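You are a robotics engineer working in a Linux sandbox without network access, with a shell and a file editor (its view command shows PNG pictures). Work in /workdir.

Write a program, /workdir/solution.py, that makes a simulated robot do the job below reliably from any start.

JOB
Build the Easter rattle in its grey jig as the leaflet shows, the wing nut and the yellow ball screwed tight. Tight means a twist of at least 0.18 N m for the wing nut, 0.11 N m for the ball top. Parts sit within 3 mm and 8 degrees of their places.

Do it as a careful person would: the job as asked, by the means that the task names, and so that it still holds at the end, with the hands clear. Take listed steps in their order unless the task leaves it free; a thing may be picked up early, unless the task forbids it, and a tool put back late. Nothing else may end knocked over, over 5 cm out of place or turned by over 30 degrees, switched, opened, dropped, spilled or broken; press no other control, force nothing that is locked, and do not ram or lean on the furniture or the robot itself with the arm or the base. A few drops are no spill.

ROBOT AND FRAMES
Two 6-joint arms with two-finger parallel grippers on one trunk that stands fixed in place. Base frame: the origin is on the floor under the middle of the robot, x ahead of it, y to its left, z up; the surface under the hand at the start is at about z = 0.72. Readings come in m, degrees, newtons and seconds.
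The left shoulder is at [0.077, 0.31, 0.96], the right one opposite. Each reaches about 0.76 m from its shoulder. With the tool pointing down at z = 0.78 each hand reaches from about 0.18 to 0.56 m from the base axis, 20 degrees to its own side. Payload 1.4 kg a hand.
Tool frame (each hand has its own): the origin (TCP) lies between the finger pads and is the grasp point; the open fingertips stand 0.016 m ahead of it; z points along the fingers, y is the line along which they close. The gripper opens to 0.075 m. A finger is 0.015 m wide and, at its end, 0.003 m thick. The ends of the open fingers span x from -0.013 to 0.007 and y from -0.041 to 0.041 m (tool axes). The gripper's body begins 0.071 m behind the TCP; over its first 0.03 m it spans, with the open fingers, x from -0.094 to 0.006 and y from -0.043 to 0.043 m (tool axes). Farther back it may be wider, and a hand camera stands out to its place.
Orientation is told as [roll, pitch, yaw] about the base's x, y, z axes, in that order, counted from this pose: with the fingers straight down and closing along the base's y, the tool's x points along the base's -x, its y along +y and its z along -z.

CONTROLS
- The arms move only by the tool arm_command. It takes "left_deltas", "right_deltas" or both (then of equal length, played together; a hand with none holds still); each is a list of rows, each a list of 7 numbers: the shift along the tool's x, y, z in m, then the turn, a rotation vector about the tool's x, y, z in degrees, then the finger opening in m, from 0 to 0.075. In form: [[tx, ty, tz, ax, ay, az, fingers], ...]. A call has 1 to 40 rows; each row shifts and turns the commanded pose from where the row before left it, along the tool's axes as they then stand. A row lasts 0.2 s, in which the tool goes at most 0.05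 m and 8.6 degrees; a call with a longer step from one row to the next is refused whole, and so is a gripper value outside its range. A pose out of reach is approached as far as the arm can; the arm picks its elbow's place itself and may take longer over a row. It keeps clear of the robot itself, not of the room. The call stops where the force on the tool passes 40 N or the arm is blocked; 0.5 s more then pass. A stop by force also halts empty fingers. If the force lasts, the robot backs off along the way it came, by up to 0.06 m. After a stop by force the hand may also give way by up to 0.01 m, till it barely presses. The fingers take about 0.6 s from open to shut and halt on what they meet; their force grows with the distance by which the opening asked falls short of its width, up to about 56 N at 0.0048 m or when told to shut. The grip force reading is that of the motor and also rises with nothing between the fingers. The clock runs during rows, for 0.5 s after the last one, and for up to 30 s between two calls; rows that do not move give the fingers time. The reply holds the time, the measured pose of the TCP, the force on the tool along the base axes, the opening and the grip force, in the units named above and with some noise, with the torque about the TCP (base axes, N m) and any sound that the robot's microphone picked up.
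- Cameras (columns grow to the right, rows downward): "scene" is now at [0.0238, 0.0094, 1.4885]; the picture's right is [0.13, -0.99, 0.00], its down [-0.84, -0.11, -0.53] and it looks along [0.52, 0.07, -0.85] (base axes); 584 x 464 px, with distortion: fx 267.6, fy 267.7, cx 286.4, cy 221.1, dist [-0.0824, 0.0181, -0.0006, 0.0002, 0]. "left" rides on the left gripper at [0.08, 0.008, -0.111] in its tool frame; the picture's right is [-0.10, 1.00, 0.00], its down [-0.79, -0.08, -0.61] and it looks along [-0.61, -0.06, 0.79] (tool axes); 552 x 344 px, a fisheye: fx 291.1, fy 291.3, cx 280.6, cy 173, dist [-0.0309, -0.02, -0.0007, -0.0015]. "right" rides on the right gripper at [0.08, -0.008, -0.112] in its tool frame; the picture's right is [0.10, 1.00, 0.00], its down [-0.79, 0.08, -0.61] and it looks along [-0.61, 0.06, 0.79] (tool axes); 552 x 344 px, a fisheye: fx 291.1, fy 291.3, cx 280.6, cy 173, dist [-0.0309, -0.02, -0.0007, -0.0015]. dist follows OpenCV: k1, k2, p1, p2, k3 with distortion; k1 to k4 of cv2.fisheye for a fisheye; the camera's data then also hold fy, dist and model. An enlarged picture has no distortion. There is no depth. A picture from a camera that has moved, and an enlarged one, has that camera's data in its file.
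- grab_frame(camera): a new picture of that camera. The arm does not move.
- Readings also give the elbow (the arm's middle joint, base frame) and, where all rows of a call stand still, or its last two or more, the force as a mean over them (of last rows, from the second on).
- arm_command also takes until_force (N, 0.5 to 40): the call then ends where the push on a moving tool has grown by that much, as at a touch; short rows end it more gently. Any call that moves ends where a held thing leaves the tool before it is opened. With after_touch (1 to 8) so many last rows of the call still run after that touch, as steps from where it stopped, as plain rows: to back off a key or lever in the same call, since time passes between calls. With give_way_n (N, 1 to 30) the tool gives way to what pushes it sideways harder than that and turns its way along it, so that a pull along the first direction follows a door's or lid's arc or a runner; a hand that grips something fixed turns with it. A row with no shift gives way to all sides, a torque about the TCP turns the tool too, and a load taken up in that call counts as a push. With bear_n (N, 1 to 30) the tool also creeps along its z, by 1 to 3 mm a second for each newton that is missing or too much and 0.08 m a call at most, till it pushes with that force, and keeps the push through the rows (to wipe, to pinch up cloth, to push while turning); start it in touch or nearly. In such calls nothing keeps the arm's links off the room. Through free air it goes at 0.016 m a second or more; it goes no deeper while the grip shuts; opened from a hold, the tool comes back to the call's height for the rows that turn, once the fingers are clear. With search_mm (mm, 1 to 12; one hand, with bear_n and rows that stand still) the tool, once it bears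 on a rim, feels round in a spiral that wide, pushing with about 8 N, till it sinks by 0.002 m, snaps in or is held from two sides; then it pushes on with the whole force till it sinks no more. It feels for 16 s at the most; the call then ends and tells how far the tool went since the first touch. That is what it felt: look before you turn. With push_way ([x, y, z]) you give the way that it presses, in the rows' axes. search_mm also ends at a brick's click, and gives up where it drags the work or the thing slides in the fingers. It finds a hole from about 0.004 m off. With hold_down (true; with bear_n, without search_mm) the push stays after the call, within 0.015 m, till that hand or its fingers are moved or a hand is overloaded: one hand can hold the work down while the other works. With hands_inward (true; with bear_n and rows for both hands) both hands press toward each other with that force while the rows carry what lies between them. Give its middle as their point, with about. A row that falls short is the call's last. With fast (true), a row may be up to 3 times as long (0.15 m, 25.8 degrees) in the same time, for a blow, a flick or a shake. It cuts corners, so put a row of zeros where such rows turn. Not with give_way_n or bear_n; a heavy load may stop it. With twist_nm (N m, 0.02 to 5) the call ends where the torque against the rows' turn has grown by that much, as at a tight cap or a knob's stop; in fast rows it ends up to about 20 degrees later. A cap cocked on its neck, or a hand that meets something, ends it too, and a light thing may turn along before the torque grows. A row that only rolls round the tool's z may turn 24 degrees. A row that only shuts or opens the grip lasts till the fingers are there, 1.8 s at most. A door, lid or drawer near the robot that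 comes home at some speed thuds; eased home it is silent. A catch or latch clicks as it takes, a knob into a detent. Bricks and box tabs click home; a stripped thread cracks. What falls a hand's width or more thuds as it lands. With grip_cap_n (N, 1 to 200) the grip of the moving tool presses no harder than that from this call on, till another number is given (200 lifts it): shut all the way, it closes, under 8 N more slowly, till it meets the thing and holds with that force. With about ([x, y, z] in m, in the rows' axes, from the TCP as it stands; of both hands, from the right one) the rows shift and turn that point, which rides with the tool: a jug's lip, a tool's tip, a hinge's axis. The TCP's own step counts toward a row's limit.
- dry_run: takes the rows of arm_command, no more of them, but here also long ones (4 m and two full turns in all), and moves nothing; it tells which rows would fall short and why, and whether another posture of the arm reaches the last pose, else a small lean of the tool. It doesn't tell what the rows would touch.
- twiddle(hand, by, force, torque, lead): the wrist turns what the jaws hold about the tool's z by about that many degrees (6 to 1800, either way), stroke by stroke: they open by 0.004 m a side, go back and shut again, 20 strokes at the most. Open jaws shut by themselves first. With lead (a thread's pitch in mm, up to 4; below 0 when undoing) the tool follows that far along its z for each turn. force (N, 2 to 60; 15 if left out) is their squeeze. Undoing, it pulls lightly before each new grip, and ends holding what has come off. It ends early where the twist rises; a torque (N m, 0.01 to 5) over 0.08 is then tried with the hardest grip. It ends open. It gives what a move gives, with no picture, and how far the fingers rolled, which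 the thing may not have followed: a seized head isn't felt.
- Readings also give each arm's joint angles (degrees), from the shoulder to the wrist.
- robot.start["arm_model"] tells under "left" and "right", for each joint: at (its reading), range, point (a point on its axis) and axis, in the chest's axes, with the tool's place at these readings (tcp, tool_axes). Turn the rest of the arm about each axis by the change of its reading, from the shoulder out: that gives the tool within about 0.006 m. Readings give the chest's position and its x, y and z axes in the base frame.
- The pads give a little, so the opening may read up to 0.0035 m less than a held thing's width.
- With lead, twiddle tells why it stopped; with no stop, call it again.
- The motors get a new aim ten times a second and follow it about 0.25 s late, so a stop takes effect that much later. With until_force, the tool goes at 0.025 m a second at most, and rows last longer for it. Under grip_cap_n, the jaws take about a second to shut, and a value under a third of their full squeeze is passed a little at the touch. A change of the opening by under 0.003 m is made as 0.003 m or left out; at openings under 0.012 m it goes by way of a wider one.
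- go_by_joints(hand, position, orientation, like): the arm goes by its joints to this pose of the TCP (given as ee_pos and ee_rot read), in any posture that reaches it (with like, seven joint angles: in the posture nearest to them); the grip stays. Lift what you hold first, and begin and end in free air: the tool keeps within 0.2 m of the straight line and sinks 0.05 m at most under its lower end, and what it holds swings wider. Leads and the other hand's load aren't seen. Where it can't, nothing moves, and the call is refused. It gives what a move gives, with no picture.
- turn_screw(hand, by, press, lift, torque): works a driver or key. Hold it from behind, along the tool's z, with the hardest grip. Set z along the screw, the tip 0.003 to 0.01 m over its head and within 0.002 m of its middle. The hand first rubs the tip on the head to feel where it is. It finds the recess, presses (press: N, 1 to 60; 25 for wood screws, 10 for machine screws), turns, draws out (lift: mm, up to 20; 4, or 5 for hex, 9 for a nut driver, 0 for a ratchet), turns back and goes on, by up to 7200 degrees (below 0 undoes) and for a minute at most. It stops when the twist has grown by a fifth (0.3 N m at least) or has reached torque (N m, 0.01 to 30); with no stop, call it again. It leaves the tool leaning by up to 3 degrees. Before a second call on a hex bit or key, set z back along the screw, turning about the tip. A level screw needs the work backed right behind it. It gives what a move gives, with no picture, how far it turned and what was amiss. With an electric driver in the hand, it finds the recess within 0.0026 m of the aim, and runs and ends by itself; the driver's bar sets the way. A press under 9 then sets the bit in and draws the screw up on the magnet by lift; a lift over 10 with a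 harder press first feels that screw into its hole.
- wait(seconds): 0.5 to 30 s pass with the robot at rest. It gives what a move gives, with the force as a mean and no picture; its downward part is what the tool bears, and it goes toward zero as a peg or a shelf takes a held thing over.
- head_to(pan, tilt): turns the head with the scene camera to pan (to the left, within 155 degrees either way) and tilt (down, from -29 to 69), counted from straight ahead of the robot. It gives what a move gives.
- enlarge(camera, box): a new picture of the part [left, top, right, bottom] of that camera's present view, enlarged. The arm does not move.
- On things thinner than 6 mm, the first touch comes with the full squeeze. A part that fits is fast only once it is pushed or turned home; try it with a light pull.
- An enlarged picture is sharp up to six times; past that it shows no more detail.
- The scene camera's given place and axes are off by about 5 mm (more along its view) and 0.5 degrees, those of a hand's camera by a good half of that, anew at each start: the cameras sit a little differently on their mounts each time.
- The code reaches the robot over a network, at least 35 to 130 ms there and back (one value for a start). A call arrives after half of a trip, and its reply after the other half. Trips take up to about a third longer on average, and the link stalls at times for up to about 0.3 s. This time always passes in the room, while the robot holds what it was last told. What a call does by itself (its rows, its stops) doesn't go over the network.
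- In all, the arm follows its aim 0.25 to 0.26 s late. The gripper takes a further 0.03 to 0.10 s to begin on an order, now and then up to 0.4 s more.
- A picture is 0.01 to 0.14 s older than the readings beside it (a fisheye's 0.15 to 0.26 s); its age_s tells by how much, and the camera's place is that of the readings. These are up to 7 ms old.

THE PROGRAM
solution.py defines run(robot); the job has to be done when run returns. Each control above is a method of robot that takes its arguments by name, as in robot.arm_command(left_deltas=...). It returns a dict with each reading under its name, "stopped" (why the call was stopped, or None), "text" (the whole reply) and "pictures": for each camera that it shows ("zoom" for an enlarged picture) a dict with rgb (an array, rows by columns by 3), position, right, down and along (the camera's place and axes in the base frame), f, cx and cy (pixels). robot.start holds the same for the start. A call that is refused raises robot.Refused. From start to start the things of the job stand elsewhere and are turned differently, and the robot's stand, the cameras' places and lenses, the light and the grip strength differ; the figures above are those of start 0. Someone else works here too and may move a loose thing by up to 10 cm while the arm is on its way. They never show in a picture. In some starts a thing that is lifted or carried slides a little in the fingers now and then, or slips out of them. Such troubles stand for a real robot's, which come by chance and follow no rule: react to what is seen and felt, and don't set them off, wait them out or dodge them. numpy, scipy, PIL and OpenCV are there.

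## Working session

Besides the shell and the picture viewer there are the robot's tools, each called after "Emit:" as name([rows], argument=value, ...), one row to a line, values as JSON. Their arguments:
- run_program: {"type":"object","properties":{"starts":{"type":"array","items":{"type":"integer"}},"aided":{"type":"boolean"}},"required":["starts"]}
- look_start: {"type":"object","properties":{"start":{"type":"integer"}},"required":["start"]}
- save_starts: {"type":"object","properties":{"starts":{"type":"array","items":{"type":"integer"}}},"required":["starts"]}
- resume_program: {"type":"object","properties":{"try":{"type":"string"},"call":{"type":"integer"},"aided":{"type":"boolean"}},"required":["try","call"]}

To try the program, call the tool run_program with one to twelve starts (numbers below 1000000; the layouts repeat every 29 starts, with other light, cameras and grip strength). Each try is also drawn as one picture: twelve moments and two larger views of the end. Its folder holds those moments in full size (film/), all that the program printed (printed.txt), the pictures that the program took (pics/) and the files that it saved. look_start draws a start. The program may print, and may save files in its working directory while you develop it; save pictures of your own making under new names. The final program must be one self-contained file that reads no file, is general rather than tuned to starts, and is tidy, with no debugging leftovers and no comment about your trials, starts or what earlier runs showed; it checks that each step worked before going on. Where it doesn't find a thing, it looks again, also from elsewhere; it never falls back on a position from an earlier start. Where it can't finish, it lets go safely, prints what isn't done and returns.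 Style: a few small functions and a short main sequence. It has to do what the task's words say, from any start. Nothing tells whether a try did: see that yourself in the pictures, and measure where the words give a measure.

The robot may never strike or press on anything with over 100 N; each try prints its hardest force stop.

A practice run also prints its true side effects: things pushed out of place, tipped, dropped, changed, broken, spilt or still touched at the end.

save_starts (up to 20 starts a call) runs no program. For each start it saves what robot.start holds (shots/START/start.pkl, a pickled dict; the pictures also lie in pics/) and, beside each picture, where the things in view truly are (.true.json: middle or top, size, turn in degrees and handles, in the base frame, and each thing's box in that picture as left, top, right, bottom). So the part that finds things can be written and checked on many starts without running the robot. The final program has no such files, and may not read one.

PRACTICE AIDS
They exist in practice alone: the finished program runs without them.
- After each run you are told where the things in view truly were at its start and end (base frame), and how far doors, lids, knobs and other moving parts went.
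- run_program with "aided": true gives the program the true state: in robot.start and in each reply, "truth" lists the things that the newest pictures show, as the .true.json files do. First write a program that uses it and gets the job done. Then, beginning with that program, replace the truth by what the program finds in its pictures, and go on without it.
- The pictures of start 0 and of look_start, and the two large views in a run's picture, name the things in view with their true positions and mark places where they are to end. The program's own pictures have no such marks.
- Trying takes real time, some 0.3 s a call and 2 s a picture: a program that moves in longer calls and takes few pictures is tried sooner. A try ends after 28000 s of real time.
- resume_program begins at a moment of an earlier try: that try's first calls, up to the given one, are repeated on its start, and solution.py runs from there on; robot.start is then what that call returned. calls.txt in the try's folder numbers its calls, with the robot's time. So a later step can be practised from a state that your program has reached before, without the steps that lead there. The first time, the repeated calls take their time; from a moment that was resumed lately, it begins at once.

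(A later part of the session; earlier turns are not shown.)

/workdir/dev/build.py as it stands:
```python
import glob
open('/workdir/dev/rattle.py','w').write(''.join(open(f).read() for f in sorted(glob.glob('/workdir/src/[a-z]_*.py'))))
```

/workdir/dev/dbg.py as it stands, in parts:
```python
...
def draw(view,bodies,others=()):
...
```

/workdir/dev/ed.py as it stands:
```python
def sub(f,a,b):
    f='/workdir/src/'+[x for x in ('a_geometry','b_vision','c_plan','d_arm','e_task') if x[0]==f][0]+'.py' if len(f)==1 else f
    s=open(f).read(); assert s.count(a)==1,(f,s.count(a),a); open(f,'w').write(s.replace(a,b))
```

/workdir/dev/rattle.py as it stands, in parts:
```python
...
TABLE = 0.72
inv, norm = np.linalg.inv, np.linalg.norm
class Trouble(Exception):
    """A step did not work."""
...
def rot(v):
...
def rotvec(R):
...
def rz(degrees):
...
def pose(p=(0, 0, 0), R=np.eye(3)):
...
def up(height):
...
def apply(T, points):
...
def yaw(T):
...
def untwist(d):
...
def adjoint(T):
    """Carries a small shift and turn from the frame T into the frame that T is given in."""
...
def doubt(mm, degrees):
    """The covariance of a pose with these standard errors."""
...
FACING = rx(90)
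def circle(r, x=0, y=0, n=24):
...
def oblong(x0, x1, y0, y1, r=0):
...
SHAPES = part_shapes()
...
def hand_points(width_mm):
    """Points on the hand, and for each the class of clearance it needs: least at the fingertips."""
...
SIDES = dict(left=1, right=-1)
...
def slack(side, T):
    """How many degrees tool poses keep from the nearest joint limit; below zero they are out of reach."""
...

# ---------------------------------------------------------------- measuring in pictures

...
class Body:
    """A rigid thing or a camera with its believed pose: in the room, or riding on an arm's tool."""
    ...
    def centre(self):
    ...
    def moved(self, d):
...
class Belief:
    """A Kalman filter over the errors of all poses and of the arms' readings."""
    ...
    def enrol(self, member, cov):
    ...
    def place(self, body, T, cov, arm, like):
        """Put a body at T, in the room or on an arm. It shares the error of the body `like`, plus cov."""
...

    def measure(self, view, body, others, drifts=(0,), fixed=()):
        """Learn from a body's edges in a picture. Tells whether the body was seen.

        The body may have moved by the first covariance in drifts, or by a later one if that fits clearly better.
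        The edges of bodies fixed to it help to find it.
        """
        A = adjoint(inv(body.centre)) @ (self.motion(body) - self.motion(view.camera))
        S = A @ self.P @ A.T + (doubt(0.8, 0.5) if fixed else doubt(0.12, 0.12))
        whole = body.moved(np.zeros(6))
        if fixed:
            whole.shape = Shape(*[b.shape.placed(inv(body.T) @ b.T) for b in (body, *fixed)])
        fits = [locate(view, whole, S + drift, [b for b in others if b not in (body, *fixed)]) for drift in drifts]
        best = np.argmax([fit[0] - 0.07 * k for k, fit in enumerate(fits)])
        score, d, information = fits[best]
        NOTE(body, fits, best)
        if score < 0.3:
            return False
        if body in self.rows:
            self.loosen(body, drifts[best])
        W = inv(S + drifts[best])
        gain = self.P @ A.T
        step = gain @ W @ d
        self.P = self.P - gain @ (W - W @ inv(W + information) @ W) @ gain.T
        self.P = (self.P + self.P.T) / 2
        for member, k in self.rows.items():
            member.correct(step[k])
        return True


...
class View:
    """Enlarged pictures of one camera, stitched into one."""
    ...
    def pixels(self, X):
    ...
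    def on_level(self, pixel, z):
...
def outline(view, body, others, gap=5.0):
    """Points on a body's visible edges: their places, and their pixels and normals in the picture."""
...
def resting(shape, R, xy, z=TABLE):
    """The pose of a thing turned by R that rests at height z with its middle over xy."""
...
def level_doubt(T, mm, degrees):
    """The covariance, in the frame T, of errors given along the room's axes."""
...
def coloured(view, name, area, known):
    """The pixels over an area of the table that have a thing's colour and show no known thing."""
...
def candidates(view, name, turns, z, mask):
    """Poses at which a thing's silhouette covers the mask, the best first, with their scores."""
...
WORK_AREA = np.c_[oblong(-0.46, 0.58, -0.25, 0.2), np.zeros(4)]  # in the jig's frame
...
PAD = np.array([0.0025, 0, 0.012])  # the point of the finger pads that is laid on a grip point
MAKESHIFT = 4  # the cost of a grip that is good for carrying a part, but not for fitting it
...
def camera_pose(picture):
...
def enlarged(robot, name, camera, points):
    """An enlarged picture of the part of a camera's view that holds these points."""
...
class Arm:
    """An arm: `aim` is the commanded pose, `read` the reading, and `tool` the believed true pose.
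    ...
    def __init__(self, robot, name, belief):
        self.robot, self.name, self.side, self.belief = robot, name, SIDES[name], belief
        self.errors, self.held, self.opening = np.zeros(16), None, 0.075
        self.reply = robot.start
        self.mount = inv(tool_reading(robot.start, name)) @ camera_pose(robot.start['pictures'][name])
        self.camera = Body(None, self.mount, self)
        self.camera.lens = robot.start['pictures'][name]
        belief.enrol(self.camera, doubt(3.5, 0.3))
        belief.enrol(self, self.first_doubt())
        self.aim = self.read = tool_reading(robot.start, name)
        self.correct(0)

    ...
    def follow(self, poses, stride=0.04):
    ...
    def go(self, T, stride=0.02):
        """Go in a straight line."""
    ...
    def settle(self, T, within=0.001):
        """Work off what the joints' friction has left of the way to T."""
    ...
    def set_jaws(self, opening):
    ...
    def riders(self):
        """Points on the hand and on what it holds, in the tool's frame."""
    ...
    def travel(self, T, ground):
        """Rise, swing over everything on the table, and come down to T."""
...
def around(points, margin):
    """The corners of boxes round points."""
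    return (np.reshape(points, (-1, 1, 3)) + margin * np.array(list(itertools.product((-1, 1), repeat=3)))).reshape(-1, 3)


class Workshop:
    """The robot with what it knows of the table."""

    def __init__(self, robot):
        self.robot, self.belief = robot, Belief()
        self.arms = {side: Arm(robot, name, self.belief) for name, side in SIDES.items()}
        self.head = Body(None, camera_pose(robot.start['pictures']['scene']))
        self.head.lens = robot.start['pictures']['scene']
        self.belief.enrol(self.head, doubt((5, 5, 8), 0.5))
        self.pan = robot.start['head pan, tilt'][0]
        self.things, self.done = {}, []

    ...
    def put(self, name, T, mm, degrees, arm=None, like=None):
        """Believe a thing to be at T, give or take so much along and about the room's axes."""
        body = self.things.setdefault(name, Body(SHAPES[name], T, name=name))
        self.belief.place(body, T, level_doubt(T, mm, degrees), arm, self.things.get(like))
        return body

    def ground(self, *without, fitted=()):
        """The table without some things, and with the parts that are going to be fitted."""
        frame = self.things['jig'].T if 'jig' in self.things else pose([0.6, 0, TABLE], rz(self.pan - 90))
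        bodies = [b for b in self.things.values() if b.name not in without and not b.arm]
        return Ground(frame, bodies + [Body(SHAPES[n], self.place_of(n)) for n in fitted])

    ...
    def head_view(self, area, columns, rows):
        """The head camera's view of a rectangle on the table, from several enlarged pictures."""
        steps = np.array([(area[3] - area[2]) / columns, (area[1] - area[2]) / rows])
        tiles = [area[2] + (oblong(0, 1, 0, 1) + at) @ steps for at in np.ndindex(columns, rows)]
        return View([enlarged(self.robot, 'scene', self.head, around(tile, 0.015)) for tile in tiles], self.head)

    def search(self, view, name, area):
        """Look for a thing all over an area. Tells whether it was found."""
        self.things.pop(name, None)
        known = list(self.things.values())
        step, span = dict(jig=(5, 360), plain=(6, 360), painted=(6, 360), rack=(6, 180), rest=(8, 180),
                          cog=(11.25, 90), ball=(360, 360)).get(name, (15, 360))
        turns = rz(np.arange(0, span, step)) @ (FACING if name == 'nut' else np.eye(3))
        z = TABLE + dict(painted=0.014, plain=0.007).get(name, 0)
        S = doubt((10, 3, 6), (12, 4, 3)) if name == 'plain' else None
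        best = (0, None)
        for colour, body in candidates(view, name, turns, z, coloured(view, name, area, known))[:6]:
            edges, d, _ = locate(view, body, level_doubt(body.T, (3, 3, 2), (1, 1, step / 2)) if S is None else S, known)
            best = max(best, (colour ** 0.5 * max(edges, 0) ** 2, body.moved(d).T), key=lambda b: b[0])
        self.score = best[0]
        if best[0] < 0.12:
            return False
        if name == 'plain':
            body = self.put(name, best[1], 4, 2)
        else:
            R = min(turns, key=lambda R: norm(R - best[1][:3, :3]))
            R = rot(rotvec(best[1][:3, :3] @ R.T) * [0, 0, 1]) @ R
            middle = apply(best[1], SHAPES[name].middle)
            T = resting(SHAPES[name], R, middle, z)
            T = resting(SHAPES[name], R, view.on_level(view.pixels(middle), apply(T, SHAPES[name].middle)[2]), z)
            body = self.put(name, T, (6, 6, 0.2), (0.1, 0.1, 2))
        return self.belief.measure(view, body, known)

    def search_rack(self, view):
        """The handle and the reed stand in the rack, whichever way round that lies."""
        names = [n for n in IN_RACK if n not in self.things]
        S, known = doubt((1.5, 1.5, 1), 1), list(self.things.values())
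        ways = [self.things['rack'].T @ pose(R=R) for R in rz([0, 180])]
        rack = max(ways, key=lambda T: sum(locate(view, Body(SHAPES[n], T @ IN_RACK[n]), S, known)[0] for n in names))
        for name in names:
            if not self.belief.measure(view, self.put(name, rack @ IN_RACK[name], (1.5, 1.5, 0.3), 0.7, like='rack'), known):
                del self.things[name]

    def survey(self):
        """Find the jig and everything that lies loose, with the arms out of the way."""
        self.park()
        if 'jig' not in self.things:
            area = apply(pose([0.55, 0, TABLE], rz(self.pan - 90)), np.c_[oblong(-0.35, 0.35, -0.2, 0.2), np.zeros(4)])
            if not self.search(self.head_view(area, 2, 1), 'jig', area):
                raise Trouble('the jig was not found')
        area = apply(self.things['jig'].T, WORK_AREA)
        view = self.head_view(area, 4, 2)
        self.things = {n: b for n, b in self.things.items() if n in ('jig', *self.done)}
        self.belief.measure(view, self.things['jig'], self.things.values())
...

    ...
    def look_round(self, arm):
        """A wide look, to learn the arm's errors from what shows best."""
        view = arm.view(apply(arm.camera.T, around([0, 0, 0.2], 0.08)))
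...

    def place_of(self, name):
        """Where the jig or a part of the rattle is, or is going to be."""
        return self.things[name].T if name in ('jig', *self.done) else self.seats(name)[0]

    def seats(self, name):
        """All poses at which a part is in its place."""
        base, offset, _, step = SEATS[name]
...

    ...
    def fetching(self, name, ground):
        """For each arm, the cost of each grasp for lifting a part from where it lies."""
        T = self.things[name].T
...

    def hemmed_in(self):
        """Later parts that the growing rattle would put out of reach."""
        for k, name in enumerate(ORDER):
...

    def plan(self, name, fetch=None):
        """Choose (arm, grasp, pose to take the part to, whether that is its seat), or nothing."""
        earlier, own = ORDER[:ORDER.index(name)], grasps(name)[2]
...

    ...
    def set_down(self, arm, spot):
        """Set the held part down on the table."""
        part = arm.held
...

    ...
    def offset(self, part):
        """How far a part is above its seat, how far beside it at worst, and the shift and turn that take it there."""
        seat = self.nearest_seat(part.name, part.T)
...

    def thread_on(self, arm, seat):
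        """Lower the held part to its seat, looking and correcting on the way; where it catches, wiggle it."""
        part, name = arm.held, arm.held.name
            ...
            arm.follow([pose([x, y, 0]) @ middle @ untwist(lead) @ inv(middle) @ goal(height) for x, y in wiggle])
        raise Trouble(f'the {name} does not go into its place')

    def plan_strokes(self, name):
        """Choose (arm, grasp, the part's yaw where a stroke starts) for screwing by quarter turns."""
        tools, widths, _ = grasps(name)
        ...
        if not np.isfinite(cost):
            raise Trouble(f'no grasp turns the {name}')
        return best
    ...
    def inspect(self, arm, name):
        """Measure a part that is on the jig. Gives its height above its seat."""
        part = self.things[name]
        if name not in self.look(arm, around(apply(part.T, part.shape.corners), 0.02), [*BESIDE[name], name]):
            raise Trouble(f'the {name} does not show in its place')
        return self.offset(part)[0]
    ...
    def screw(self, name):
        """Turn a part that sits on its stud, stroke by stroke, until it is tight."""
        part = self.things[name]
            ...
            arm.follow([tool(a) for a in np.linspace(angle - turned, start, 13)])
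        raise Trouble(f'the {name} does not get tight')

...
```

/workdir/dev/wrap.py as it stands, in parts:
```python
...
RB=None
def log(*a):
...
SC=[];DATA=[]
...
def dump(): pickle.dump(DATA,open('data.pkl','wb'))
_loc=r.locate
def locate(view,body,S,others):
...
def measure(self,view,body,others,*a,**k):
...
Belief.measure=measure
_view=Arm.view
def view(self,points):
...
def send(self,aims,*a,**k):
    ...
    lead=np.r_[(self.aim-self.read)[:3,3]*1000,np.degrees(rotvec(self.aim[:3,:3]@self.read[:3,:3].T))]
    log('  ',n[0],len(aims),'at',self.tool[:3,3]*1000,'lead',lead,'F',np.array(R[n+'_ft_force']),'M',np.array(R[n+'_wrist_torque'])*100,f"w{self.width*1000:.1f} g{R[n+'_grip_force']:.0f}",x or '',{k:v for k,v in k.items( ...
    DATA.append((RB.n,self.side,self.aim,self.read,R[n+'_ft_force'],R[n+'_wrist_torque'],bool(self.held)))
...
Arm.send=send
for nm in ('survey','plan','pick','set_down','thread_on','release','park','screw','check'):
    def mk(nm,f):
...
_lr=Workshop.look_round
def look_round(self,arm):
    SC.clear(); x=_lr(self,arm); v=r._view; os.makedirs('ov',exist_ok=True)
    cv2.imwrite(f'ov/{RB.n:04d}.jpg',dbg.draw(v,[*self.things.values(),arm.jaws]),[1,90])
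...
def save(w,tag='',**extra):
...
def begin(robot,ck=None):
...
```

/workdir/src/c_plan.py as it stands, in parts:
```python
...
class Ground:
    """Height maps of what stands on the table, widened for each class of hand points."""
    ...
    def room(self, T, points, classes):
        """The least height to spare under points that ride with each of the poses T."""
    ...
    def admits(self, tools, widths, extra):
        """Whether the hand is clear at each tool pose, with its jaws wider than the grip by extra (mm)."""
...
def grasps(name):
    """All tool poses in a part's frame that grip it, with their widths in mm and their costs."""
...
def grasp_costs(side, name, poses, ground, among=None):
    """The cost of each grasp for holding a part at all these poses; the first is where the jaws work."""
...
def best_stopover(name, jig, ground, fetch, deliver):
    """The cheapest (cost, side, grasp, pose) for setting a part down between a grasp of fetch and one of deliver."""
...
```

```bash
cd /workdir/dev; python - <<'EOF'
from ed import sub
sub('c',"np.maximum(20 - spare, 0) ** 2 / 80","np.maximum(20 - spare, 0) ** 2 / 80 + np.maximum(8 - spare, 0)")
EOF
cat > ../src/e_task.py <<'EOF'


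# ---------------------------------------------------------------- the table

ORDER = ('handle', 'plain', 'cog', 'block', 'reed', 'painted', 'nut', 'ball')
SEATS = dict(  # what a part sits on, where (mm), from how high it is threaded on (mm), and its step of symmetry
    handle=('jig', (0, 0, 7.8), 38, 90), plain=('handle', (0, 0, 72), 54, 360), cog=('handle', (0, 0, 80.5), 45, 90),
    block=('plain', (0, 0, 8), 47, 360), reed=('block', (82.5, 0, 0), 26, 180), painted=('block', (0, 0, 25), 22, 360),
    nut=('plain', (166, 0, 41), 14, 15), ball=('handle', (0, 0, 114.2), 12, 15))
BESIDE = dict(handle=['jig'], plain=['jig', 'handle'], cog=['plain', 'handle'], block=['plain'], reed=['plain', 'block', 'cog'],
              painted=['plain', 'block', 'cog', 'handle'], nut=['block', 'painted', 'plain'], ball=['cog', 'painted', 'handle'])
IN_RACK = dict(handle=pose([-0.06, 0.02, 0.006]), reed=pose([0.035, 0.03, 0.021]))
TIGHT = dict(nut=0.18, ball=0.11)  # N m
THREAD = dict(nut=0.006, ball=0.006)  # how far above its seat a part meets its thread


def around(points, margin):
    """The corners of boxes round points."""
    return (np.reshape(points, (-1, 1, 3)) + margin * np.array(list(itertools.product((-1, 1), repeat=3)))).reshape(-1, 3)


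def drifts(body, handled):
    """How far a body moves between two looks as a rule; and, for the part being handled, by a slip or a push."""
    if body.name in ('jig', 'fingers'):
        return [0]
    if body.arm:
        pivot = adjoint(inv(body.local @ body.middle) @ pose(PAD))
        return [doubt(0.05, 0.2), pivot @ doubt((4, 0.5, 4), (2, 7, 2)) @ pivot.T]
    return [doubt(0.3, 0.3), level_doubt(body.T, (6, 6, 4), (2, 2, 6))][:1 + handled]


class Workshop:
    """The robot with what it knows of the table."""

    def __init__(self, robot):
        self.robot, self.belief = robot, Belief()
        self.arms = {side: Arm(robot, name, self.belief) for name, side in SIDES.items()}
        self.head = Body(None, camera_pose(robot.start['pictures']['scene']))
        self.head.lens = robot.start['pictures']['scene']
        self.belief.enrol(self.head, doubt((5, 5, 8), 0.5))
        self.pan = robot.start['head pan, tilt'][0]
        self.things, self.done = {}, []

    def put(self, name, T, mm, degrees, arm=None, like=None):
        """Believe a thing to be at T, give or take so much along and about the room's axes."""
        body = self.things.setdefault(name, Body(SHAPES[name], T, name=name))
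        self.belief.place(body, T, level_doubt(T, mm, degrees), arm, self.things.get(like))
        return body

    def ground(self, *without, fitted=()):
        """The table without some things, and with the parts that are going to be fitted."""
        frame = self.things['jig'].T if 'jig' in self.things else pose([0.6, 0, TABLE], rz(self.pan - 90))
        bodies = [b for b in self.things.values() if b.name not in without and not b.arm]
        return Ground(frame, bodies + [Body(SHAPES[n], self.place_of(n)) for n in fitted])

    def park(self):
        for arm in self.arms.values():
            arm.park(self.pan, self.ground())

    def head_view(self, area, columns, rows):
        """The head camera's view of a rectangle on the table, from several enlarged pictures."""
        steps = np.array([(area[3] - area[2]) / columns, (area[1] - area[2]) / rows])
        tiles = [area[2] + (oblong(0, 1, 0, 1) + at) @ steps for at in np.ndindex(columns, rows)]
        return View([enlarged(self.robot, 'scene', self.head, around(tile, 0.015)) for tile in tiles], self.head)

    def search(self, view, name, area):
        """Look for a thing all over an area. Tells whether it was found."""
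        known, shape = list(self.things.values()), SHAPES[name]
        step, span = dict(jig=(5, 360), plain=(6, 360), painted=(6, 360), rack=(6, 180), rest=(8, 180),
                          cog=(11.25, 90), ball=(360, 360)).get(name, (15, 360))
        turns = rz(np.arange(0, span, step)) @ (FACING if name == 'nut' else np.eye(3))
        z = TABLE + dict(painted=0.014, plain=0.007).get(name, 0)
        best = (0, None)
        for colour, body in candidates(view, name, turns, z, coloured(view, name, area, known))[:6]:
            S = doubt((10, 3, 6), (12, 4, 3)) if name == 'plain' else level_doubt(body.T, (3, 3, 2), (1, 1, step / 2))
            edges, d, _ = locate(view, body, S, known)
            best = max(best, (colour ** 0.5 * max(edges, 0) ** 2, body.moved(d).T), key=lambda b: b[0])
        trace('search', name, best[0] / 10)
        if best[0] < 0.12:
            return False
        R, middle = best[1][:3, :3], apply(best[1], shape.middle)
        if name == 'plain':
            z = TABLE
        else:
            level = min(turns, key=lambda turn: norm(turn - R))
            R = rot(rotvec(R @ level.T) * [0, 0, 1]) @ level
        height = apply(resting(shape, R, middle, z), shape.middle)[2]
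        T = resting(shape, R, view.on_level(view.pixels(middle), height), z)
        body = self.put(name, T, (6, 6, 0.2), 1 if name == 'plain' else (0.1, 0.1, 2))
        return self.belief.measure(view, body, known) or not self.things.pop(name)

    def search_rack(self, view):
        """The handle and the reed stand in the rack, whichever way round that lies."""
        names = [n for n in IN_RACK if n not in self.things]
        S, known = doubt((1.5, 1.5, 1), 1), list(self.things.values())
        ways = [self.things['rack'].T @ pose(R=R) for R in rz([0, 180])]
        rack = max(ways, key=lambda T: sum(locate(view, Body(SHAPES[n], T @ IN_RACK[n]), S, known)[0] for n in names))
        for name in names:
            if not self.belief.measure(view, self.put(name, rack @ IN_RACK[name], (1.5, 1.5, 0.3), 0.7, like='rack'), known):
                del self.things[name]

    def survey(self):
        """Find the jig and everything that lies loose, with the arms out of the way."""
        self.park()
        if 'jig' not in self.things:
            area = apply(pose([0.55, 0, TABLE], rz(self.pan - 90)), np.c_[oblong(-0.35, 0.35, -0.2, 0.2), np.zeros(4)])
            if not self.search(self.head_view(area, 2, 1), 'jig', area):
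                raise Trouble('the jig was not found')
        area = apply(self.things['jig'].T, WORK_AREA)
        view = self.head_view(area, 4, 2)
        self.measure_all(view, doubt(2, 0.5), 0.45)
        for name in ('painted', 'block', 'ball', 'rack', 'plain', 'rest', 'cog', 'nut'):
            if name not in self.things:
                self.search(view, name, area)
            if name == 'rack' and name in self.things:
                self.search_rack(view)
        return view

    def measure_all(self, view, drift, least):
        """Forget the loose things that do not show where they should."""
        built = [self.things[n] for n in self.done]
        self.belief.measure(view, self.things['jig'], self.things.values(), fixed=built)
        for name, body in list(self.things.items()):
            others = [b for b in self.things.values() if b is not body]
            if name not in ('jig', *self.done) and len(outline(view, body, others)[0]) > 0.5 * len(outline(view, body, [])[0]):
                if not self.belief.measure(view, body, others, [drift], least=least):
                    trace('lost', name)
                    del self.things[name]

    def look(self, arm, name, margin, beside=()):
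        """Measure a part, and these things beside it, in an enlarged picture of the hand camera."""
        part = self.things[name]
        view = arm.view(around(apply(part.T, part.shape.corners), margin))
        bodies = {**self.things, 'fingers': arm.jaws}
        order = [name, *beside] if part.arm else [*beside, name]
        seen = {n: self.belief.measure(view, bodies[n], bodies.values(), drifts(bodies[n], n == name)) for n in order}
        return seen[name]

    def look_round(self, arm, handled=None):
        """A wide look, to learn the arm's errors from what shows best."""
        view = arm.view(apply(arm.camera.T, around([0, 0, 0.2], 0.08)))
        bodies, built = [*self.things.values(), arm.jaws], [self.things[n] for n in self.done]
        showing = {b: len(outline(view, b, [o for o in bodies if o is not b])[0]) for b in bodies}
        showing[self.things['jig']] += sum(showing.pop(b) for b in built)
        for body in sorted(showing, key=lambda b: (not b.arm, -showing[b])):
            if showing[body] > 40:
                self.belief.measure(view, body, bodies, drifts(body, body.name == handled), built if body.name == 'jig' else ())

    def place_of(self, name):
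        """Where the jig or a part of the rattle is, or is going to be."""
        return self.things[name].T if name in ('jig', *self.done) else self.seats(name)[0]

    def seats(self, name):
        """All poses at which a part is in its place."""
        base, offset, _, step = SEATS[name]
        T = self.place_of(base) @ pose(np.array(offset) / 1000)
        if name in ('plain', 'painted'):
            T[:2, 3] = apply(self.place_of('handle'), [0, 0, 0.09])[:2]
        return pose(T[:3, 3], rz(yaw(self.things['jig'].T if name == 'plain' else T) + np.arange(0, 360, step)))

    def nearest_seat(self, name, T):
        return min(self.seats(name), key=lambda seat: norm(seat[:3, :3] - T[:3, :3]))

    def offset(self, name):
        """How far a part is above its seat, how far beside it at worst, and the shift and turn that take it there."""
        T, corners = self.things[name].T, SHAPES[name].corners
        seat = self.nearest_seat(name, T)
        if name in TIGHT:
            seat[:3, :3] = rz(yaw(T))
        off = apply(seat, corners) - apply(T, corners)
        return -off[:, 2].mean(), norm(off[:, :2], axis=1).max(), np.r_[off.mean(0), rotvec(seat[:3, :3] @ T[:3, :3].T)]

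    def in_place(self, name):
        above, aside, _ = self.offset(name)
        return above < THREAD.get(name, 0) + 0.003 and aside < 0.005

    # ------------------------------------------------------------ moving parts

    def fetching(self, name, ground):
        """For each arm, the cost of each grasp for lifting a part from where it lies."""
        T = self.things[name].T
        return {side: grasps(name)[2] + grasp_costs(side, name, [T, up(0.04) @ T], ground) for side in self.arms}

    def hemmed_in(self):
        """Later parts that the growing rattle would put out of reach."""
        for k, name in enumerate(ORDER):
            if k > len(self.done) and name in self.things:
                now, then = (min(map(np.min, self.fetching(name, ground).values()))
                             for ground in (self.ground(name), self.ground(*ORDER[:k + 1], fitted=ORDER[:k])))
                if then > now + 2 and then > 4:
                    yield name

    def plan(self, name, fetch=None):
        """Choose (arm, grasp, pose to take the part to, whether that is its seat), or nothing."""
        earlier, own = ORDER[:ORDER.index(name)], grasps(name)[2]
        direct = fetch is None and len(earlier) == len(self.done)
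        fetch = fetch or self.fetching(name, self.ground(name))
        seats, entry = self.seats(name), up(SEATS[name][2] / 1000 + 0.006)
        ground, sure = self.ground(name, *earlier, fitted=earlier), np.flatnonzero(own < MAKESHIFT)
        at_seat = {s: np.array([grasp_costs(s, name, [G, entry @ G], ground, sure) for G in seats]) for s in self.arms}
        cost, side = min(((fetch[s] + at_seat[s]).min() if direct else np.inf, s) for s in fetch)
        if cost > (10 if name in IN_RACK else 6):
            deliver = {s: own + at_seat[s].min(0) for s in self.arms}
            other, first, k, spot = best_stopover(name, self.things['jig'].T, self.ground(name, fitted=earlier), fetch, deliver)
            if other < cost:
                return self.arms[first], k, spot, False
        if np.isfinite(cost):
            seat, k = np.unravel_index((fetch[side] + at_seat[side]).argmin(), at_seat[side].shape)
            return self.arms[side], k, seats[seat], True

    def opening(self, name, tool, width):
        """How wide the jaws can open round a part of that width (mm)."""
        extra = 12 if self.ground(name).admits(tool[None], np.array([width]), 12)[0] else 7
        return min(width + extra, 75) / 1000

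    def pick(self, arm, name, k):
        """Take a part by a grasp. Tells whether it did; it does not where a near look speaks against the grasp."""
        part, grasp, width = self.things[name], grasps(name)[0][k], grasps(name)[1][k]
        self.arms[-arm.side].park(self.pan, self.ground())
        arm.opening = min(width / 1000 + 0.024, 0.075)
        arm.travel(arm.above(up(0.04) @ part.T @ grasp, np.array([[0, 0, -0.08]])), self.ground())
        self.look_round(arm, name)
        if min(self.ground(name).room(up(0.002) @ part.T @ grasp, *hand_points(width + 6)), slack(arm.side, part.T @ grasp)) < 0:
            return False
        arm.opening = self.opening(name, up(0.002) @ part.T @ grasp, width)
        for height in (0.035, 0.015):
            arm.go(up(height) @ part.T @ grasp)
            if not self.look(arm, name, 0.01, ['fingers']):
                raise self.missing(name)
        arm.go(up(0.001) @ part.T @ grasp, 0.005)
        arm.settle(part.T @ grasp)
        opening = arm.opening
        arm.set_jaws(0)
        if arm.width < 0.001 or abs(arm.width * 1000 - width) > (5 if grasps(name)[2][k] < MAKESHIFT else 16):
            arm.set_jaws(opening)
            raise self.missing(name)
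        arm.held, arm.grasp = self.put(name, part.T, 1.2, 1.5, arm, name), k
        arm.go(up(0.035) @ arm.tool, 0.006)
        self.watch(arm)
        return True

    def missing(self, name):
        del self.things[name]
        return Trouble(f'the {name} is not where it should be')

    def watch(self, arm, beside=()):
        if not self.look(arm, arm.held.name, 0.012, beside):
            raise Trouble(f'the {arm.held.name} does not show in the hand')

    def release(self, arm):
        part, arm.held = arm.held, None
        self.put(part.name, part.T, 1.2, 1.5, like=part.name)
        arm.set_jaws(self.opening(part.name, up(0.002) @ arm.tool, round(arm.width * 1000) + 1))
        arm.go(up(0.03) @ arm.tool, 0.008)

    def set_down(self, arm, spot):
        """Set the held part down on the table."""
        part = arm.held
        goal = lambda height: up(height) @ spot @ inv(part.local)
        arm.travel(goal(0.025), self.ground())
        self.look_round(arm)
        arm.go(goal(0.01))
        self.look(arm, part.name, 0.012)
        arm.go(goal(0.001), 0.004)
        arm.settle(goal(-0.001), 0.002)
        self.release(arm)
        if spot[2, 2] > 0.5:
            self.put(part.name, resting(part.shape, rz(yaw(part.T)), part.centre[:3, 3]), (2, 2, 1), (1, 1, 3), like=part.name)

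    def thread_on(self, arm, seat):
        """Lower the held part to its seat, looking and correcting on the way; where it catches, wiggle it."""
        part, name = arm.held, arm.held.name
        entry, floor = SEATS[name][2] / 1000, THREAD.get(name, 0)
        goal = lambda height: up(height) @ self.nearest_seat(name, seat) @ inv(part.local)
        arm.travel(arm.above(goal(entry), arm.riders()), self.ground())
        self.look_round(arm)
        arm.go(goal(entry + 0.012))
        self.watch(arm, BESIDE[name])
        height, lead, waited = entry + 0.004, np.zeros(6), 0
        arm.go(goal(height), 0.005)
        for _ in range(50):
            self.watch(arm, BESIDE[name])
            above, aside, error = self.offset(name)
            trace('thread', name, above, aside, height, waited, -error, lead)
            if above < floor + 0.001 or waited and self.in_place(name) and (floor or waited > 2):
                return
            error[3:] -= error[3:].clip(-0.008, 0.008)
            lead = (lead + 0.6 * error).clip(-MOST_LEAD, MOST_LEAD)
            caught, wiggle = above > height + 0.0055, [(0, 0)]
            if caught and waited >= 5:
                height, lead, waited = min(above + 0.008, entry + 0.004), 0 * lead, 0
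            elif caught:
                height, waited = max(height - 0.001, above - 0.01), waited + 1
                wiggle = [*circle(0.0015 + 0.0005 * waited, n=8), (0, 0)]
            elif aside < 0.001 or waited >= 3 or above < entry - 0.003:
                height, waited = min(height - 0.002, above - 0.004), 0
            else:
                waited += 1
            middle = pose(part.centre[:3, 3])
            arm.follow([pose([x, y, 0]) @ middle @ untwist(lead) @ inv(middle) @ goal(height) for x, y in wiggle])
        raise Trouble(f'the {name} does not go into its place')

    def move(self, name, arm, k, goal, is_seat):
        """Take a part to its seat or to a stopover."""
        if not self.pick(arm, name, k):
            return
        SAVE(self, 'picked', side=arm.side, goal=goal, is_seat=is_seat)
        if is_seat:
            self.thread_on(arm, goal)
            self.release(arm)
            self.inspect(arm, name)
        else:
            self.set_down(arm, goal)

    # ------------------------------------------------------------ screwing

    def plan_strokes(self, name):
        """Choose (arm, grasp, the part's yaw where a stroke starts) for screwing by quarter turns."""
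        tools, widths, costs = grasps(name)
        among = np.flatnonzero((widths > 20) & (costs < 1) & (tools[:, 2, 2] < -0.5) & (tools[:, 2] @ np.r_[PAD, 1] < 0.0115))
        ground, options = self.ground(name), []
        for side, seat in itertools.product(self.arms, self.seats(name)):
            cost = grasp_costs(side, name, [seat, up(0.03) @ seat, *seat @ pose(R=rz([15, -30, -60, -100]))], ground, among)
            options.append((cost.min(), self.arms[side], tools[cost.argmin()], yaw(seat)))
        cost, *best = min(options, key=lambda option: option[0])
        if not np.isfinite(cost):
            raise Trouble(f'no grasp turns the {name}')
        return best

    def inspect(self, arm, name):
        """Measure a part that is on the jig. Gives its height above its seat."""
        if not self.look(arm, name, 0.02, BESIDE[name]):
            raise Trouble(f'the {name} does not show in its place')
        trace('inspect', name, *self.offset(name), TRUTH(name))
        return self.offset(name)[0]

    def on_stud(self, name, height, angle, degrees=8):
        T = pose(self.seats(name)[0][:3, 3] + [0, 0, np.clip(height, 0, THREAD[name] + 0.0005)], rz(angle))
        self.put(name, T, (0.5, 0.5, 0.6), (1, 1, degrees), like=SEATS[name][0])

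    def stroke(self, arm, name, turn, near, torques):
        """Turn the gripped part clockwise by about so many degrees. Gives how far it went and whether it is tight.

        Near its seat the part is turned bit by bit. The median of the torques felt so far is the joints' friction.
        """
        axis, grip = pose(self.things[name].T[:3, 3]), arm.tool
        at = lambda angle: up(-0.002) @ axis @ pose(R=rz(-angle)) @ inv(axis) @ grip
        twist_felt = lambda count: np.mean(torques[-count:]) - np.median(torques)
        angle, tight = 0, False
        while not tight and angle < turn + (8 if twist_felt(1) > 0.06 else -1):
            step = 2.5 if twist_felt(1) > 0.06 else min(15 if near else turn, turn - angle)
            arm.follow([at(a) for a in np.linspace(angle, angle + step, int(step / 8) + 2)[1:]])
            angle += step
            torques.append(arm.reply[arm.name + '_wrist_torque'][2])
            tight = near and twist_felt(2) > TIGHT[name] + 0.06
            trace('  piece', round(angle), round(-yaw(arm.tool @ inv(grip))), twist_felt(1) / 10, TRUTH(name)) if twist_felt(1) > 0.06 else 0
        return -yaw(arm.tool @ inv(grip)), tight

    def screw(self, name):
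        """Turn a part that sits on its stud, stroke by stroke, until it is tight."""
        part = self.things[name]
        arm, grasp, start = self.plan_strokes(name)
        tool = lambda angle: pose(part.T[:3, 3], rz(angle)) @ up(-0.0025) @ grasp
        self.arms[-arm.side].park(self.pan, self.ground())
        self.on_stud(name, self.offset(name)[0], yaw(part.T))
        arm.opening, torques = 0.05, [0.04] * 3
        arm.travel(arm.above(tool(start), arm.riders()), self.ground())
        self.look_round(arm)
        arm.go(up(0.02) @ tool(start))
        self.on_stud(name, self.inspect(arm, name), yaw(part.T))
        arm.go(tool(start))
        for _ in range(60):
            height = self.inspect(arm, name)
            angle = start + ((yaw(part.T) - start + 75) % 90 - 75 if name == 'nut' else 0)
            SAVE(self, 'stroke', side=arm.side)
            arm.go(tool(angle))
            arm.settle(tool(angle), 0.002)
            arm.set_jaws(0)
            turned, tight = self.stroke(arm, name, angle - start + 90, height < 0.0035, torques) if arm.width > 0.009 else (0, 0)
            self.on_stud(name, height - turned / 360 * 0.001, yaw(part.T) - turned, 8 if turned else 40)
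            arm.set_jaws(0.05)
            if tight:
                return arm.go(up(0.03) @ arm.tool, 0.008)
            arm.follow([tool(a) for a in np.linspace(angle - turned, start, 13)])
        raise Trouble(f'the {name} does not get tight')

    # ------------------------------------------------------------ the job

    def step(self):
        """Do the next thing that brings the rattle on."""
        name = ORDER[len(self.done)]
        if name not in self.things:
            self.survey()
        if name not in self.things:
            raise Trouble(f'the {name} was not found')
        if self.in_place(name):
            if name in TIGHT:
                self.screw(name)
            return self.done.append(name)
        for name in [*self.hemmed_in(), name]:
            plan = self.plan(name)
            if plan:
                return self.move(name, *plan)
        raise Trouble(f'no grasp reaches the {name}')

    def recover(self):
        """Empty the hands and look at the table anew."""
        for side, arm in self.arms.items():
            if arm.held and arm.width > 0.001:
                only = np.where(np.arange(len(grasps(arm.held.name)[0])) == arm.grasp, 0, np.inf)
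                plan = self.plan(arm.held.name, {side: only})
                self.set_down(arm, plan[2]) if plan else self.release(arm)
            elif arm.held:
                del self.things[arm.held.name]
                arm.held = None
            elif arm.opening == 0:
                arm.set_jaws(arm.width + 0.012)
        self.survey()


MOST_LEAD = np.array([0.004, 0.004, 0, 0.025, 0.025, 0.025])  # of the aim over the part's place, in m and radians


def SAVE(*a, **k):
    pass


def trace(*a):
    pass


def TRUTH(name):
    pass


def NOTE(*a):
    pass
EOF
python - <<'EOF'
from ed import sub
sub('b',"drifts=(0,), fixed=()):","drifts=(0,), fixed=(), least=0.3):")
sub('b',"        if score < 0.3:\n","        if score < least:\n")
sub('d',"self.errors, self.held, self.opening = np.zeros(16), None, 0.075","self.errors, self.held, self.grasp, self.opening = np.zeros(16), None, None, 0.075")
s=open('wrap.py').read()
i=s.index('_loc=r.locate'); j=s.index('_view=Arm.view')
s=s[:i]+'''def NOTE(body,fits,best):
    s,d,_=fits[best]
    if s: SC.append(f"{body.name}{'' if s>=.3 else '!'}{'*' if best else ''} {s:.2f}{f'({fits[0][0]:.2f})' if best else ''} {norm(d[:3])*1000:.1f}/{np.degrees(norm(d[3:])):.1f}")
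r.NOTE=NOTE
'''+s[j:]
s=s.replace("def look_round(self,arm):\n    SC.clear(); x=_lr(self,arm)","def look_round(self,arm,*a):\n    SC.clear(); x=_lr(self,arm,*a)")
s=s.replace("('survey','plan','pick','set_down','thread_on','release','park','screw','check')","('plan','pick','set_down','thread_on','screw','recover')")
s+='''
_sv=Workshop.survey
def survey(self):
    log('== survey'); SC.clear(); v=_sv(self); os.makedirs('ov',exist_ok=True)
    cv2.imwrite(f'ov/{RB.n:04d}.jpg',dbg.draw(v,list(self.things.values())),[1,90])
    log('  look head','; '.join(SC),'missing',set(SHAPES)-set(self.things)); return v
Workshop.survey=survey
def main(robot,ck=None,until=8,most=8,hook=None):
    w,x=begin(robot,ck); mishaps=0; bad=False; t0=time.time()
    try:
        if hook: hook(w,x)
        for _ in range(60):
            if len(w.done)>=until or mishaps>most: break
            try:
                if bad: bad=False; w.recover()
                n=len(w.done); w.step()
                save(w,'done '+w.done[-1] if len(w.done)>n else 'step')
            except Trouble as t:
                log('== TROUBLE',t); print('trouble',RB.n,t); mishaps+=1; bad=True; save(w,'trouble')
        w.park()
    except Exception: log(traceback.format_exc()); print(traceback.format_exc()[-300:])
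    print('done',len(w.done),f'real {time.time()-t0:.0f}s cpu {time.process_time():.0f}s'); dump()
'''
open('wrap.py','w').write(s)
EOF
python build.py && python -c "import wrap" && cat > ../solution.py <<'EOF'
import sys
sys.path.insert(0,'/workdir/dev')
from wrap import *
def run(robot):
    main(robot,('020_start7',678))
EOF
```

```text
(no output)
```

Emit:
resume_program(try="020_start7", call=678, aided=true)

```text
start 7: the program ran to its end; ended at 1168 s after 241 calls; force stops 0; side effects: none; picture: runs/021_start7/film.png
truly, at the start (base frame, m): rattle handle middle [0.405, -0.107, 0.789], turned -97.0 degrees; plain cheek middle [0.54, 0.39, 0.756], turned 27.0 degrees; cog wheel middle [0.379, -0.002, 0.732], turned 46.0 degrees; slotted end block middle [0.483, 0.271, 0.733], turned 2.0 degrees; wooden reed middle [0.402, -0.202, 0.753], turned -97.0 degrees; painted cheek middle [0.387, 0.42, 0.738], turned -99.0 degrees; wing nut middle [0.338, 0.211, 0.727], turned 41.0 degrees; ball top middle [0.586, -0.09, 0.734], turned 65.0 degrees; rattle parts block middle [0.377, -0.164, 0.735], turned -97.0 degrees; cheek rest middle [0.431, 0.413, 0.727], turned -99.0 degrees
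truly, at the end (base frame, m): rattle handle middle [0.515, 0.12, 0.791], turned -92.0 degrees; plain cheek middle [0.515, 0.042, 0.827], turned -90.0 degrees; cog wheel middle [0.515, 0.12, 0.82], turned -3.0 degrees; slotted end block middle [0.515, -0.028, 0.821], turned -90.0 degrees; wooden reed middle [0.516, 0.039, 0.82], turned -91.0 degrees; painted cheek middle [0.515, 0.042, 0.837], turned -90.0 degrees; wing nut middle [0.515, -0.044, 0.85], turned 78.0 degrees; ball top middle [0.515, 0.12, 0.857], turned 56.0 degrees; rooster body middle [0.437, -0.545, 0.746], turned -90.0 degrees; cheek rest middle [0.431, 0.413, 0.727], turned -99.0 degrees; axle block middle [0.44, -0.69, 0.741], turned -90.0 degrees; cart wheel middle [0.56, -0.47, 0.769], turned -90.0 degrees; cart wheel middle [0.56, -0.535, 0.769], turned -90.0 degrees; linchpin middle [0.56, -0.595, 0.746], turned -90.0 degrees; wheel parts block middle [0.56, -0.585, 0.731], turned -90.0 degrees; linchpin middle [0.56, -0.645, 0.746], turned -90.0 degrees
done 8 real 627s cpu 31s
```

```bash
cd /workdir/dev; python lv.py 021 640 2000 t | grep -v "CHECKPOINT.*stroke" | cut -c1-170 | head -120
```

```text
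678 == plan ball
678 == pick right ball 548
694 CHECKPOINT 694 picked
694 == thread_on right
702 thread ball 19.3 1.1 16.0 0 [0.1 1.1 19.3 -0. 0.1 0. ] [0. 0. 0. 0. 0. 0.]
704 thread ball 12.5 2.0 16.0 1 [-1.5 -0.9 12.5 -0.5 0.6 -0. ] [-0. -0.6 0. 0. 0. 0. ]
706 thread ball 12.3 1.6 16.0 2 [-1.3 -0.7 12.3 -0.5 0.6 -0. ] [0.9 -0.1 0. 0. -0.1 0. ]
708 thread ball 11.7 0.5 16.0 3 [-0. 0.4 11.7 -0.2 0.2 -0. ] [1.7 0.3 0. 0. -0.1 0. ]
710 thread ball 11.1 3.3 7.7 0 [2.2 2.3 11.1 0.3 -0.5 -0. ] [1.7 0.1 0. 0. -0.1 0. ]
712 thread ball 11.4 2.6 7.7 1 [1.7 1.7 11.4 0.8 -0.6 -0. ] [0.4 -1.3 0. 0. -0.1 0. ]
714 thread ball 11.6 0.6 7.7 2 [0.5 -0.3 11.6 0.3 -0.3 -0. ] [-0.6 -2.3 0. -0.1 -0. 0. ]
716 thread ball 11.3 1.3 5.7 0 [1.1 0.4 11.3 0.5 -0.5 -0. ] [-0.9 -2.1 0. -0.1 -0. 0. ]
718 thread ball 11.4 0.8 4.7 1 [0.7 -0.1 11.4 0.5 -0.6 -0. ] [-1.6 -2.4 0. -0.2 -0. 0. ]
720 thread ball 11.6 1.8 3.7 2 [1.6 -0.1 11.6 0.8 -1. -0. ] [-2. -2.3 0. -0.2 0. 0. ]
722 thread ball 11.6 1.4 2.7 3 [1.1 -0.5 11.6 0.8 -0.9 -0. ] [-3. -2.3 0. -0.4 0.4 0. ]
724 thread ball 11.5 1.2 1.7 4 [1.1 -0.1 11.5 0.6 -0.8 -0. ] [-3.6 -2. 0. -0.6 0.6 0. ]
726 thread ball 11.3 0.3 1.5 5 [0.2 -0.1 11.3 0.5 -0.5 -0. ] [-4. -1.9 0. -0.6 0.8 0. ]
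728 thread ball 14.5 2.2 16.0 0 [-1.7 -1.2 14.5 -0.2 0.4 -0. ] [-0. -0. 0. -0. 0. 0.]
730 thread ball 18.2 0.1 16.0 1 [-0. -0.1 18.2 0.1 -0. -0. ] [1. 0.7 0. 0. 0. 0. ]
732 thread ball 15.4 0.1 14.0 0 [0.1 0. 15.4 0. 0. 0. ] [1. 0.8 0. 0. 0. 0. ]
734 thread ball 13.1 0.9 11.4 0 [0.7 0.5 13.1 -0.1 0. -0. ] [1. 0.8 0. 0. 0. 0. ]
736 thread ball 11.4 1.6 9.1 0 [1.2 0.9 11.4 0.2 -0.2 -0. ] [0.5 0.4 0. 0. 0. 0. ]
738 thread ball 11.3 1.7 9.1 1 [1.3 1. 11.3 0.3 -0.3 -0. ] [-0.2 -0.1 0. 0. 0. 0. ]
740 thread ball 11.4 1.5 9.1 2 [1.1 0.9 11.4 0.4 -0.4 -0. ] [-1. -0.8 0. 0. 0. 0. ]
742 thread ball 11.4 1.5 9.1 3 [1.1 0.8 11.4 0.5 -0.5 -0. ] [-1.6 -1.3 0. 0. 0. 0. ]
744 thread ball 11.2 2.2 7.1 0 [1.5 1.3 11.2 0.7 -0.7 -0. ] [-2.3 -1.8 0. -0. 0. 0. ]
746 thread ball 11.4 1.1 7.1 1 [0.7 0.4 11.4 0.8 -0.7 -0. ] [-3.2 -2.6 0. -0.2 0.2 0. ]
748 thread ball 10.9 2.7 7.1 2 [-2.1 -1.8 10.9 0. 0. 0. ] [-3.6 -2.8 0. -0.4 0.3 0. ]
750 thread ball 10.1 1.9 7.1 3 [-1.4 -1.1 10.1 -0.2 0.2 -0. ] [-2.4 -1.8 0. -0.4 0.3 0. ]
752 thread ball 5.9 2.1 5.1 0 [-1.4 -1.4 5.9 -0.2 0.3 -0. ] [-1.6 -1.1 0. -0.4 0.3 0. ]
755 inspect ball 3.4 0.8 [0.4 0.3 -3.4 -0.7 0.8 0. ] true [0.515, 0.12, 0.86] 58.0 0
755 CHECKPOINT 755 step
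755 == screw ball
764 inspect ball 3.3 1.3 [0.1 -1. -3.3 0.5 -1.8 0. ] true [0.515, 0.12, 0.86] 58.0 0
766 inspect ball 3.2 0.9 [0. -0.5 -3.2 0.7 -1.6 0. ] true [0.515, 0.12, 0.86] 58.0 0
771 piece 45 45 7.0 true [0.515, 0.12, 0.859] 14.0 0
772 piece 48 47 8.0 true [0.515, 0.12, 0.859] 11.0 0
779 inspect ball 2.9 0.5 [0. -0.3 -2.9 0.5 -0.9 -0. ] true [0.515, 0.12, 0.859] -31.0 0
790 inspect ball 2.7 0.6 [-0. -0.2 -2.7 0.7 -1.5 0. ] true [0.515, 0.12, 0.859] -121.0 0
801 inspect ball 2.5 0.9 [-0. -0.1 -2.5 0.5 -2.7 -0. ] true [0.515, 0.119, 0.859] 149.0 0
805 piece 30 30 7.0 true [0.515, 0.12, 0.859] 119.0 0
813 inspect ball 2.6 2.0 [-1.2 -0.3 -2.6 0.5 -2.5 0. ] true [0.515, 0.12, 0.859] 59.0 0
824 inspect ball 2.8 1.3 [-0.7 -0. -2.8 0.6 -2.1 -0. ] true [0.515, 0.12, 0.858] -30.0 0
835 inspect ball 2.6 1.2 [-0.4 0.1 -2.6 0.3 -2.9 0. ] true [0.515, 0.12, 0.858] -119.0 0
846 inspect ball 2.4 0.7 [-0. 0. -2.4 0.2 -2.2 -0. ] true [0.515, 0.12, 0.858] 151.0 0
849 piece 15 15 7.0 true [0.514, 0.12, 0.858] 137.0 0
858 inspect ball 2.1 0.8 [0.2 0. -2.1 0.2 -2.9 0. ] true [0.515, 0.12, 0.858] 62.0 0
869 inspect ball 1.7 0.8 [0.3 0.1 -1.7 0.2 -2.4 -0. ] true [0.515, 0.12, 0.857] -27.0 0
880 inspect ball 1.3 0.7 [0.3 -0. -1.3 -0.2 -1.7 -0. ] true [0.515, 0.12, 0.857] -117.0 0
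886 piece 60 60 7.0 true [0.515, 0.12, 0.857] -176.0 0
892 inspect ball 0.9 0.9 [0.3 -0. -0.9 0.1 -2.6 0. ] true [0.515, 0.12, 0.857] 154.0 0
899 piece 60 60 7.0 true [0.515, 0.12, 0.857] 96.0 0
902 piece 90 89 11.0 true [0.516, 0.12, 0.857] 66.0 0
903 piece 92 92 13.0 true [0.516, 0.12, 0.857] 64.0 0
904 piece 95 94 14.0 true [0.516, 0.12, 0.857] 61.0 0
905 piece 98 97 16.0 true [0.516, 0.12, 0.857] 59.0 0
906 piece 100 99 11.0 true [0.515, 0.12, 0.857] 57.0 0
909 inspect ball 0.7 0.7 [0.4 0. -0.7 -0. -1.3 0. ] true [0.515, 0.12, 0.857] 58.0 0
912 piece 2 2 8.0 true [0.515, 0.12, 0.857] 57.0 0
913 piece 5 4 16.0 true [0.515, 0.12, 0.857] 55.0 0
914 piece 8 5 39.0 true [0.515, 0.12, 0.857] 54.0 0
916 CHECKPOINT 916 done ball
```

```bash
cd /workdir/dev; python lv.py 021 897 916 a | cut -c1-150; cat > ../solution.py <<'EOF'
import sys
sys.path.insert(0,'/workdir/dev')
from wrap import *
def run(robot):
    w,x=begin(robot,('021_start7',909))
    try:
        arm=w.arms[x['side']]; part=w.things['ball']
        arm.set_jaws(0)
        c=part.T[:3,3]; T0=arm.tool.copy(); R0=arm.read.copy()
        for a in range(2,81,2):
            arm.follow([up(-0.002)@pose(c)@pose(R=rz(-a))@pose(-c)@T0])
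            got=np.degrees(rotvec(arm.read[:3,:3]@R0[:3,:3].T))[2]
            log('step',a,round(got,1),arm.reply[arm.name+'_wrist_torque'],arm.width,TRUTH('ball'),TRUTH('handle')[-10:],[l for l in arm.reply['text'].split('\n') if 'sound' in l or 'crack' in l])
            if 'crack' in arm.reply['text']: break
    except Exception: log(traceback.format_exc())
EOF
```

```text
897 l 2 at [504.5 129.1 866.3] lead [-0.3 -0.9 -2.3 -0.3 0.4 -0.3] F [1.9 -0.5 0.7] M [8. 4. 2.] w28.8 g57
898 l 2 at [504.9 129.4 865.9] lead [-0.3 -0.8 -2. -0.5 0.5 -0.1] F [-2.1 0.2 -0.2] M [3. -2. 3.] w28.8 g57
899 l 2 at [506.3 130.1 866.3] lead [-1.3 -1.3 -2.3 -0.3 0.6 -0.4] F [6.4 -4.1 2.1] M [13. 3. 12.] w28.8 g57
900 l 1 at [505.8 129.3 865.9] lead [-0.7 -0.5 -1.9 -0.4 0.6 -0.5] F [-2.3 1.2 0.5] M [8. -5. 3.] w28.8 g57
901 l 2 at [506.7 129.2 865.6] lead [-1.2 -0.2 -1.7 -0.4 0.6 -0.7] F [-2.9 1. 0. ] M [10. -14. 7.] w28.8 g57
902 l 2 at [507.9 129. 865.8] lead [-2.1 -0.1 -1.9 -0.4 0.7 -0.8] F [-2.7 -0.6 -0.3] M [5. -16. 16.] w28.8 g57
903 l 1 at [508. 128.9 865.6] lead [-2. 0. -1.7 -0.4 0.7 -1. ] F [-3.3 1. -0.2] M [-2. -18. 18.] w28.8 g57
904 l 1 at [508.4 129.4 866. ] lead [-2.4 -0.5 -2. -0.4 0.7 -0.9] F [7.2 -2.7 1.5] M [11. -10. 19.] w28.8 g57
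905 l 1 at [508.1 127.7 866. ] lead [-2. 1.2 -2. -0.2 0.7 -0.7] F [8.3 -2.9 0.9] M [-1. -5. 21.] w28.8 g57
906 l 1 at [508. 128.6 865.8] lead [-1.8 0.3 -2. -0.2 0.8 -1.1] F [-4.4 0.4 -0.5] M [5. -16. 16.] w28.8 g57
907 l 0 at [507.5 128.6 865.4] lead [-1.3 0.2 -1.5 -0.1 0.2 -0.6] F [-2. 0.9 0.1] M [3. -1. 5.] w49.7 g0
908 l 13 at [505.1 126.3 866. ] lead [-0.3 0.4 -1.8 0.2 0.3 0.1] F [-0.3 0.4 -0.2] M [-2. 2. -1.] w49.7 g0
909 CHECKPOINT 909 stroke
910 l 1 at [504. 127.2 864.3] lead [0. -0.6 0.1 0.1 0. 0.1] F [-8.2 4.9 -0.3] M [-4. -6. -3.] w49.7 g0
911 l 0 at [504. 126.9 864.6] lead [0. -0.3 -0.2 0.2 0. -0. ] F [-1.9 0.1 0. ] M [1. 0. 0.] w28.8 g57
912 l 1 at [504.3 127.6 864.5] lead [-0.5 -0.5 -2. 0. 0.1 -0.8] F [2.7 -1.6 2.3] M [12. 15. 13.] w28.8 g57
913 l 1 at [504.2 127.9 864.7] lead [-0.5 -0.7 -2.1 0. 0.4 -1.1] F [1.9 -1.5 2.7] M [14. 14. 21.] w28.8 g57
914 l 1 at [504.8 128.6 864.6] lead [-1.1 -1.4 -2.1 0.2 0.6 -2.2] F [7.6 -5. 3.3] M [18. 16. 44.] w28.8 g57
915 l 0 at [503.9 127.7 864.4] lead [-0.2 -0.5 -1.9 0.1 0.2 -0.4] F [6. -3.7 0.4] M [3. 6. 8.] w49.7 g0
916 l 2 at [502.5 127.2 892.1] lead [1.3 0.6 2.3 -0.2 -0.3 0.1] F [-0.7 1.1 0.8] M [2. -2. 3.] w49.7 g0
916 CHECKPOINT 916 done ball
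```

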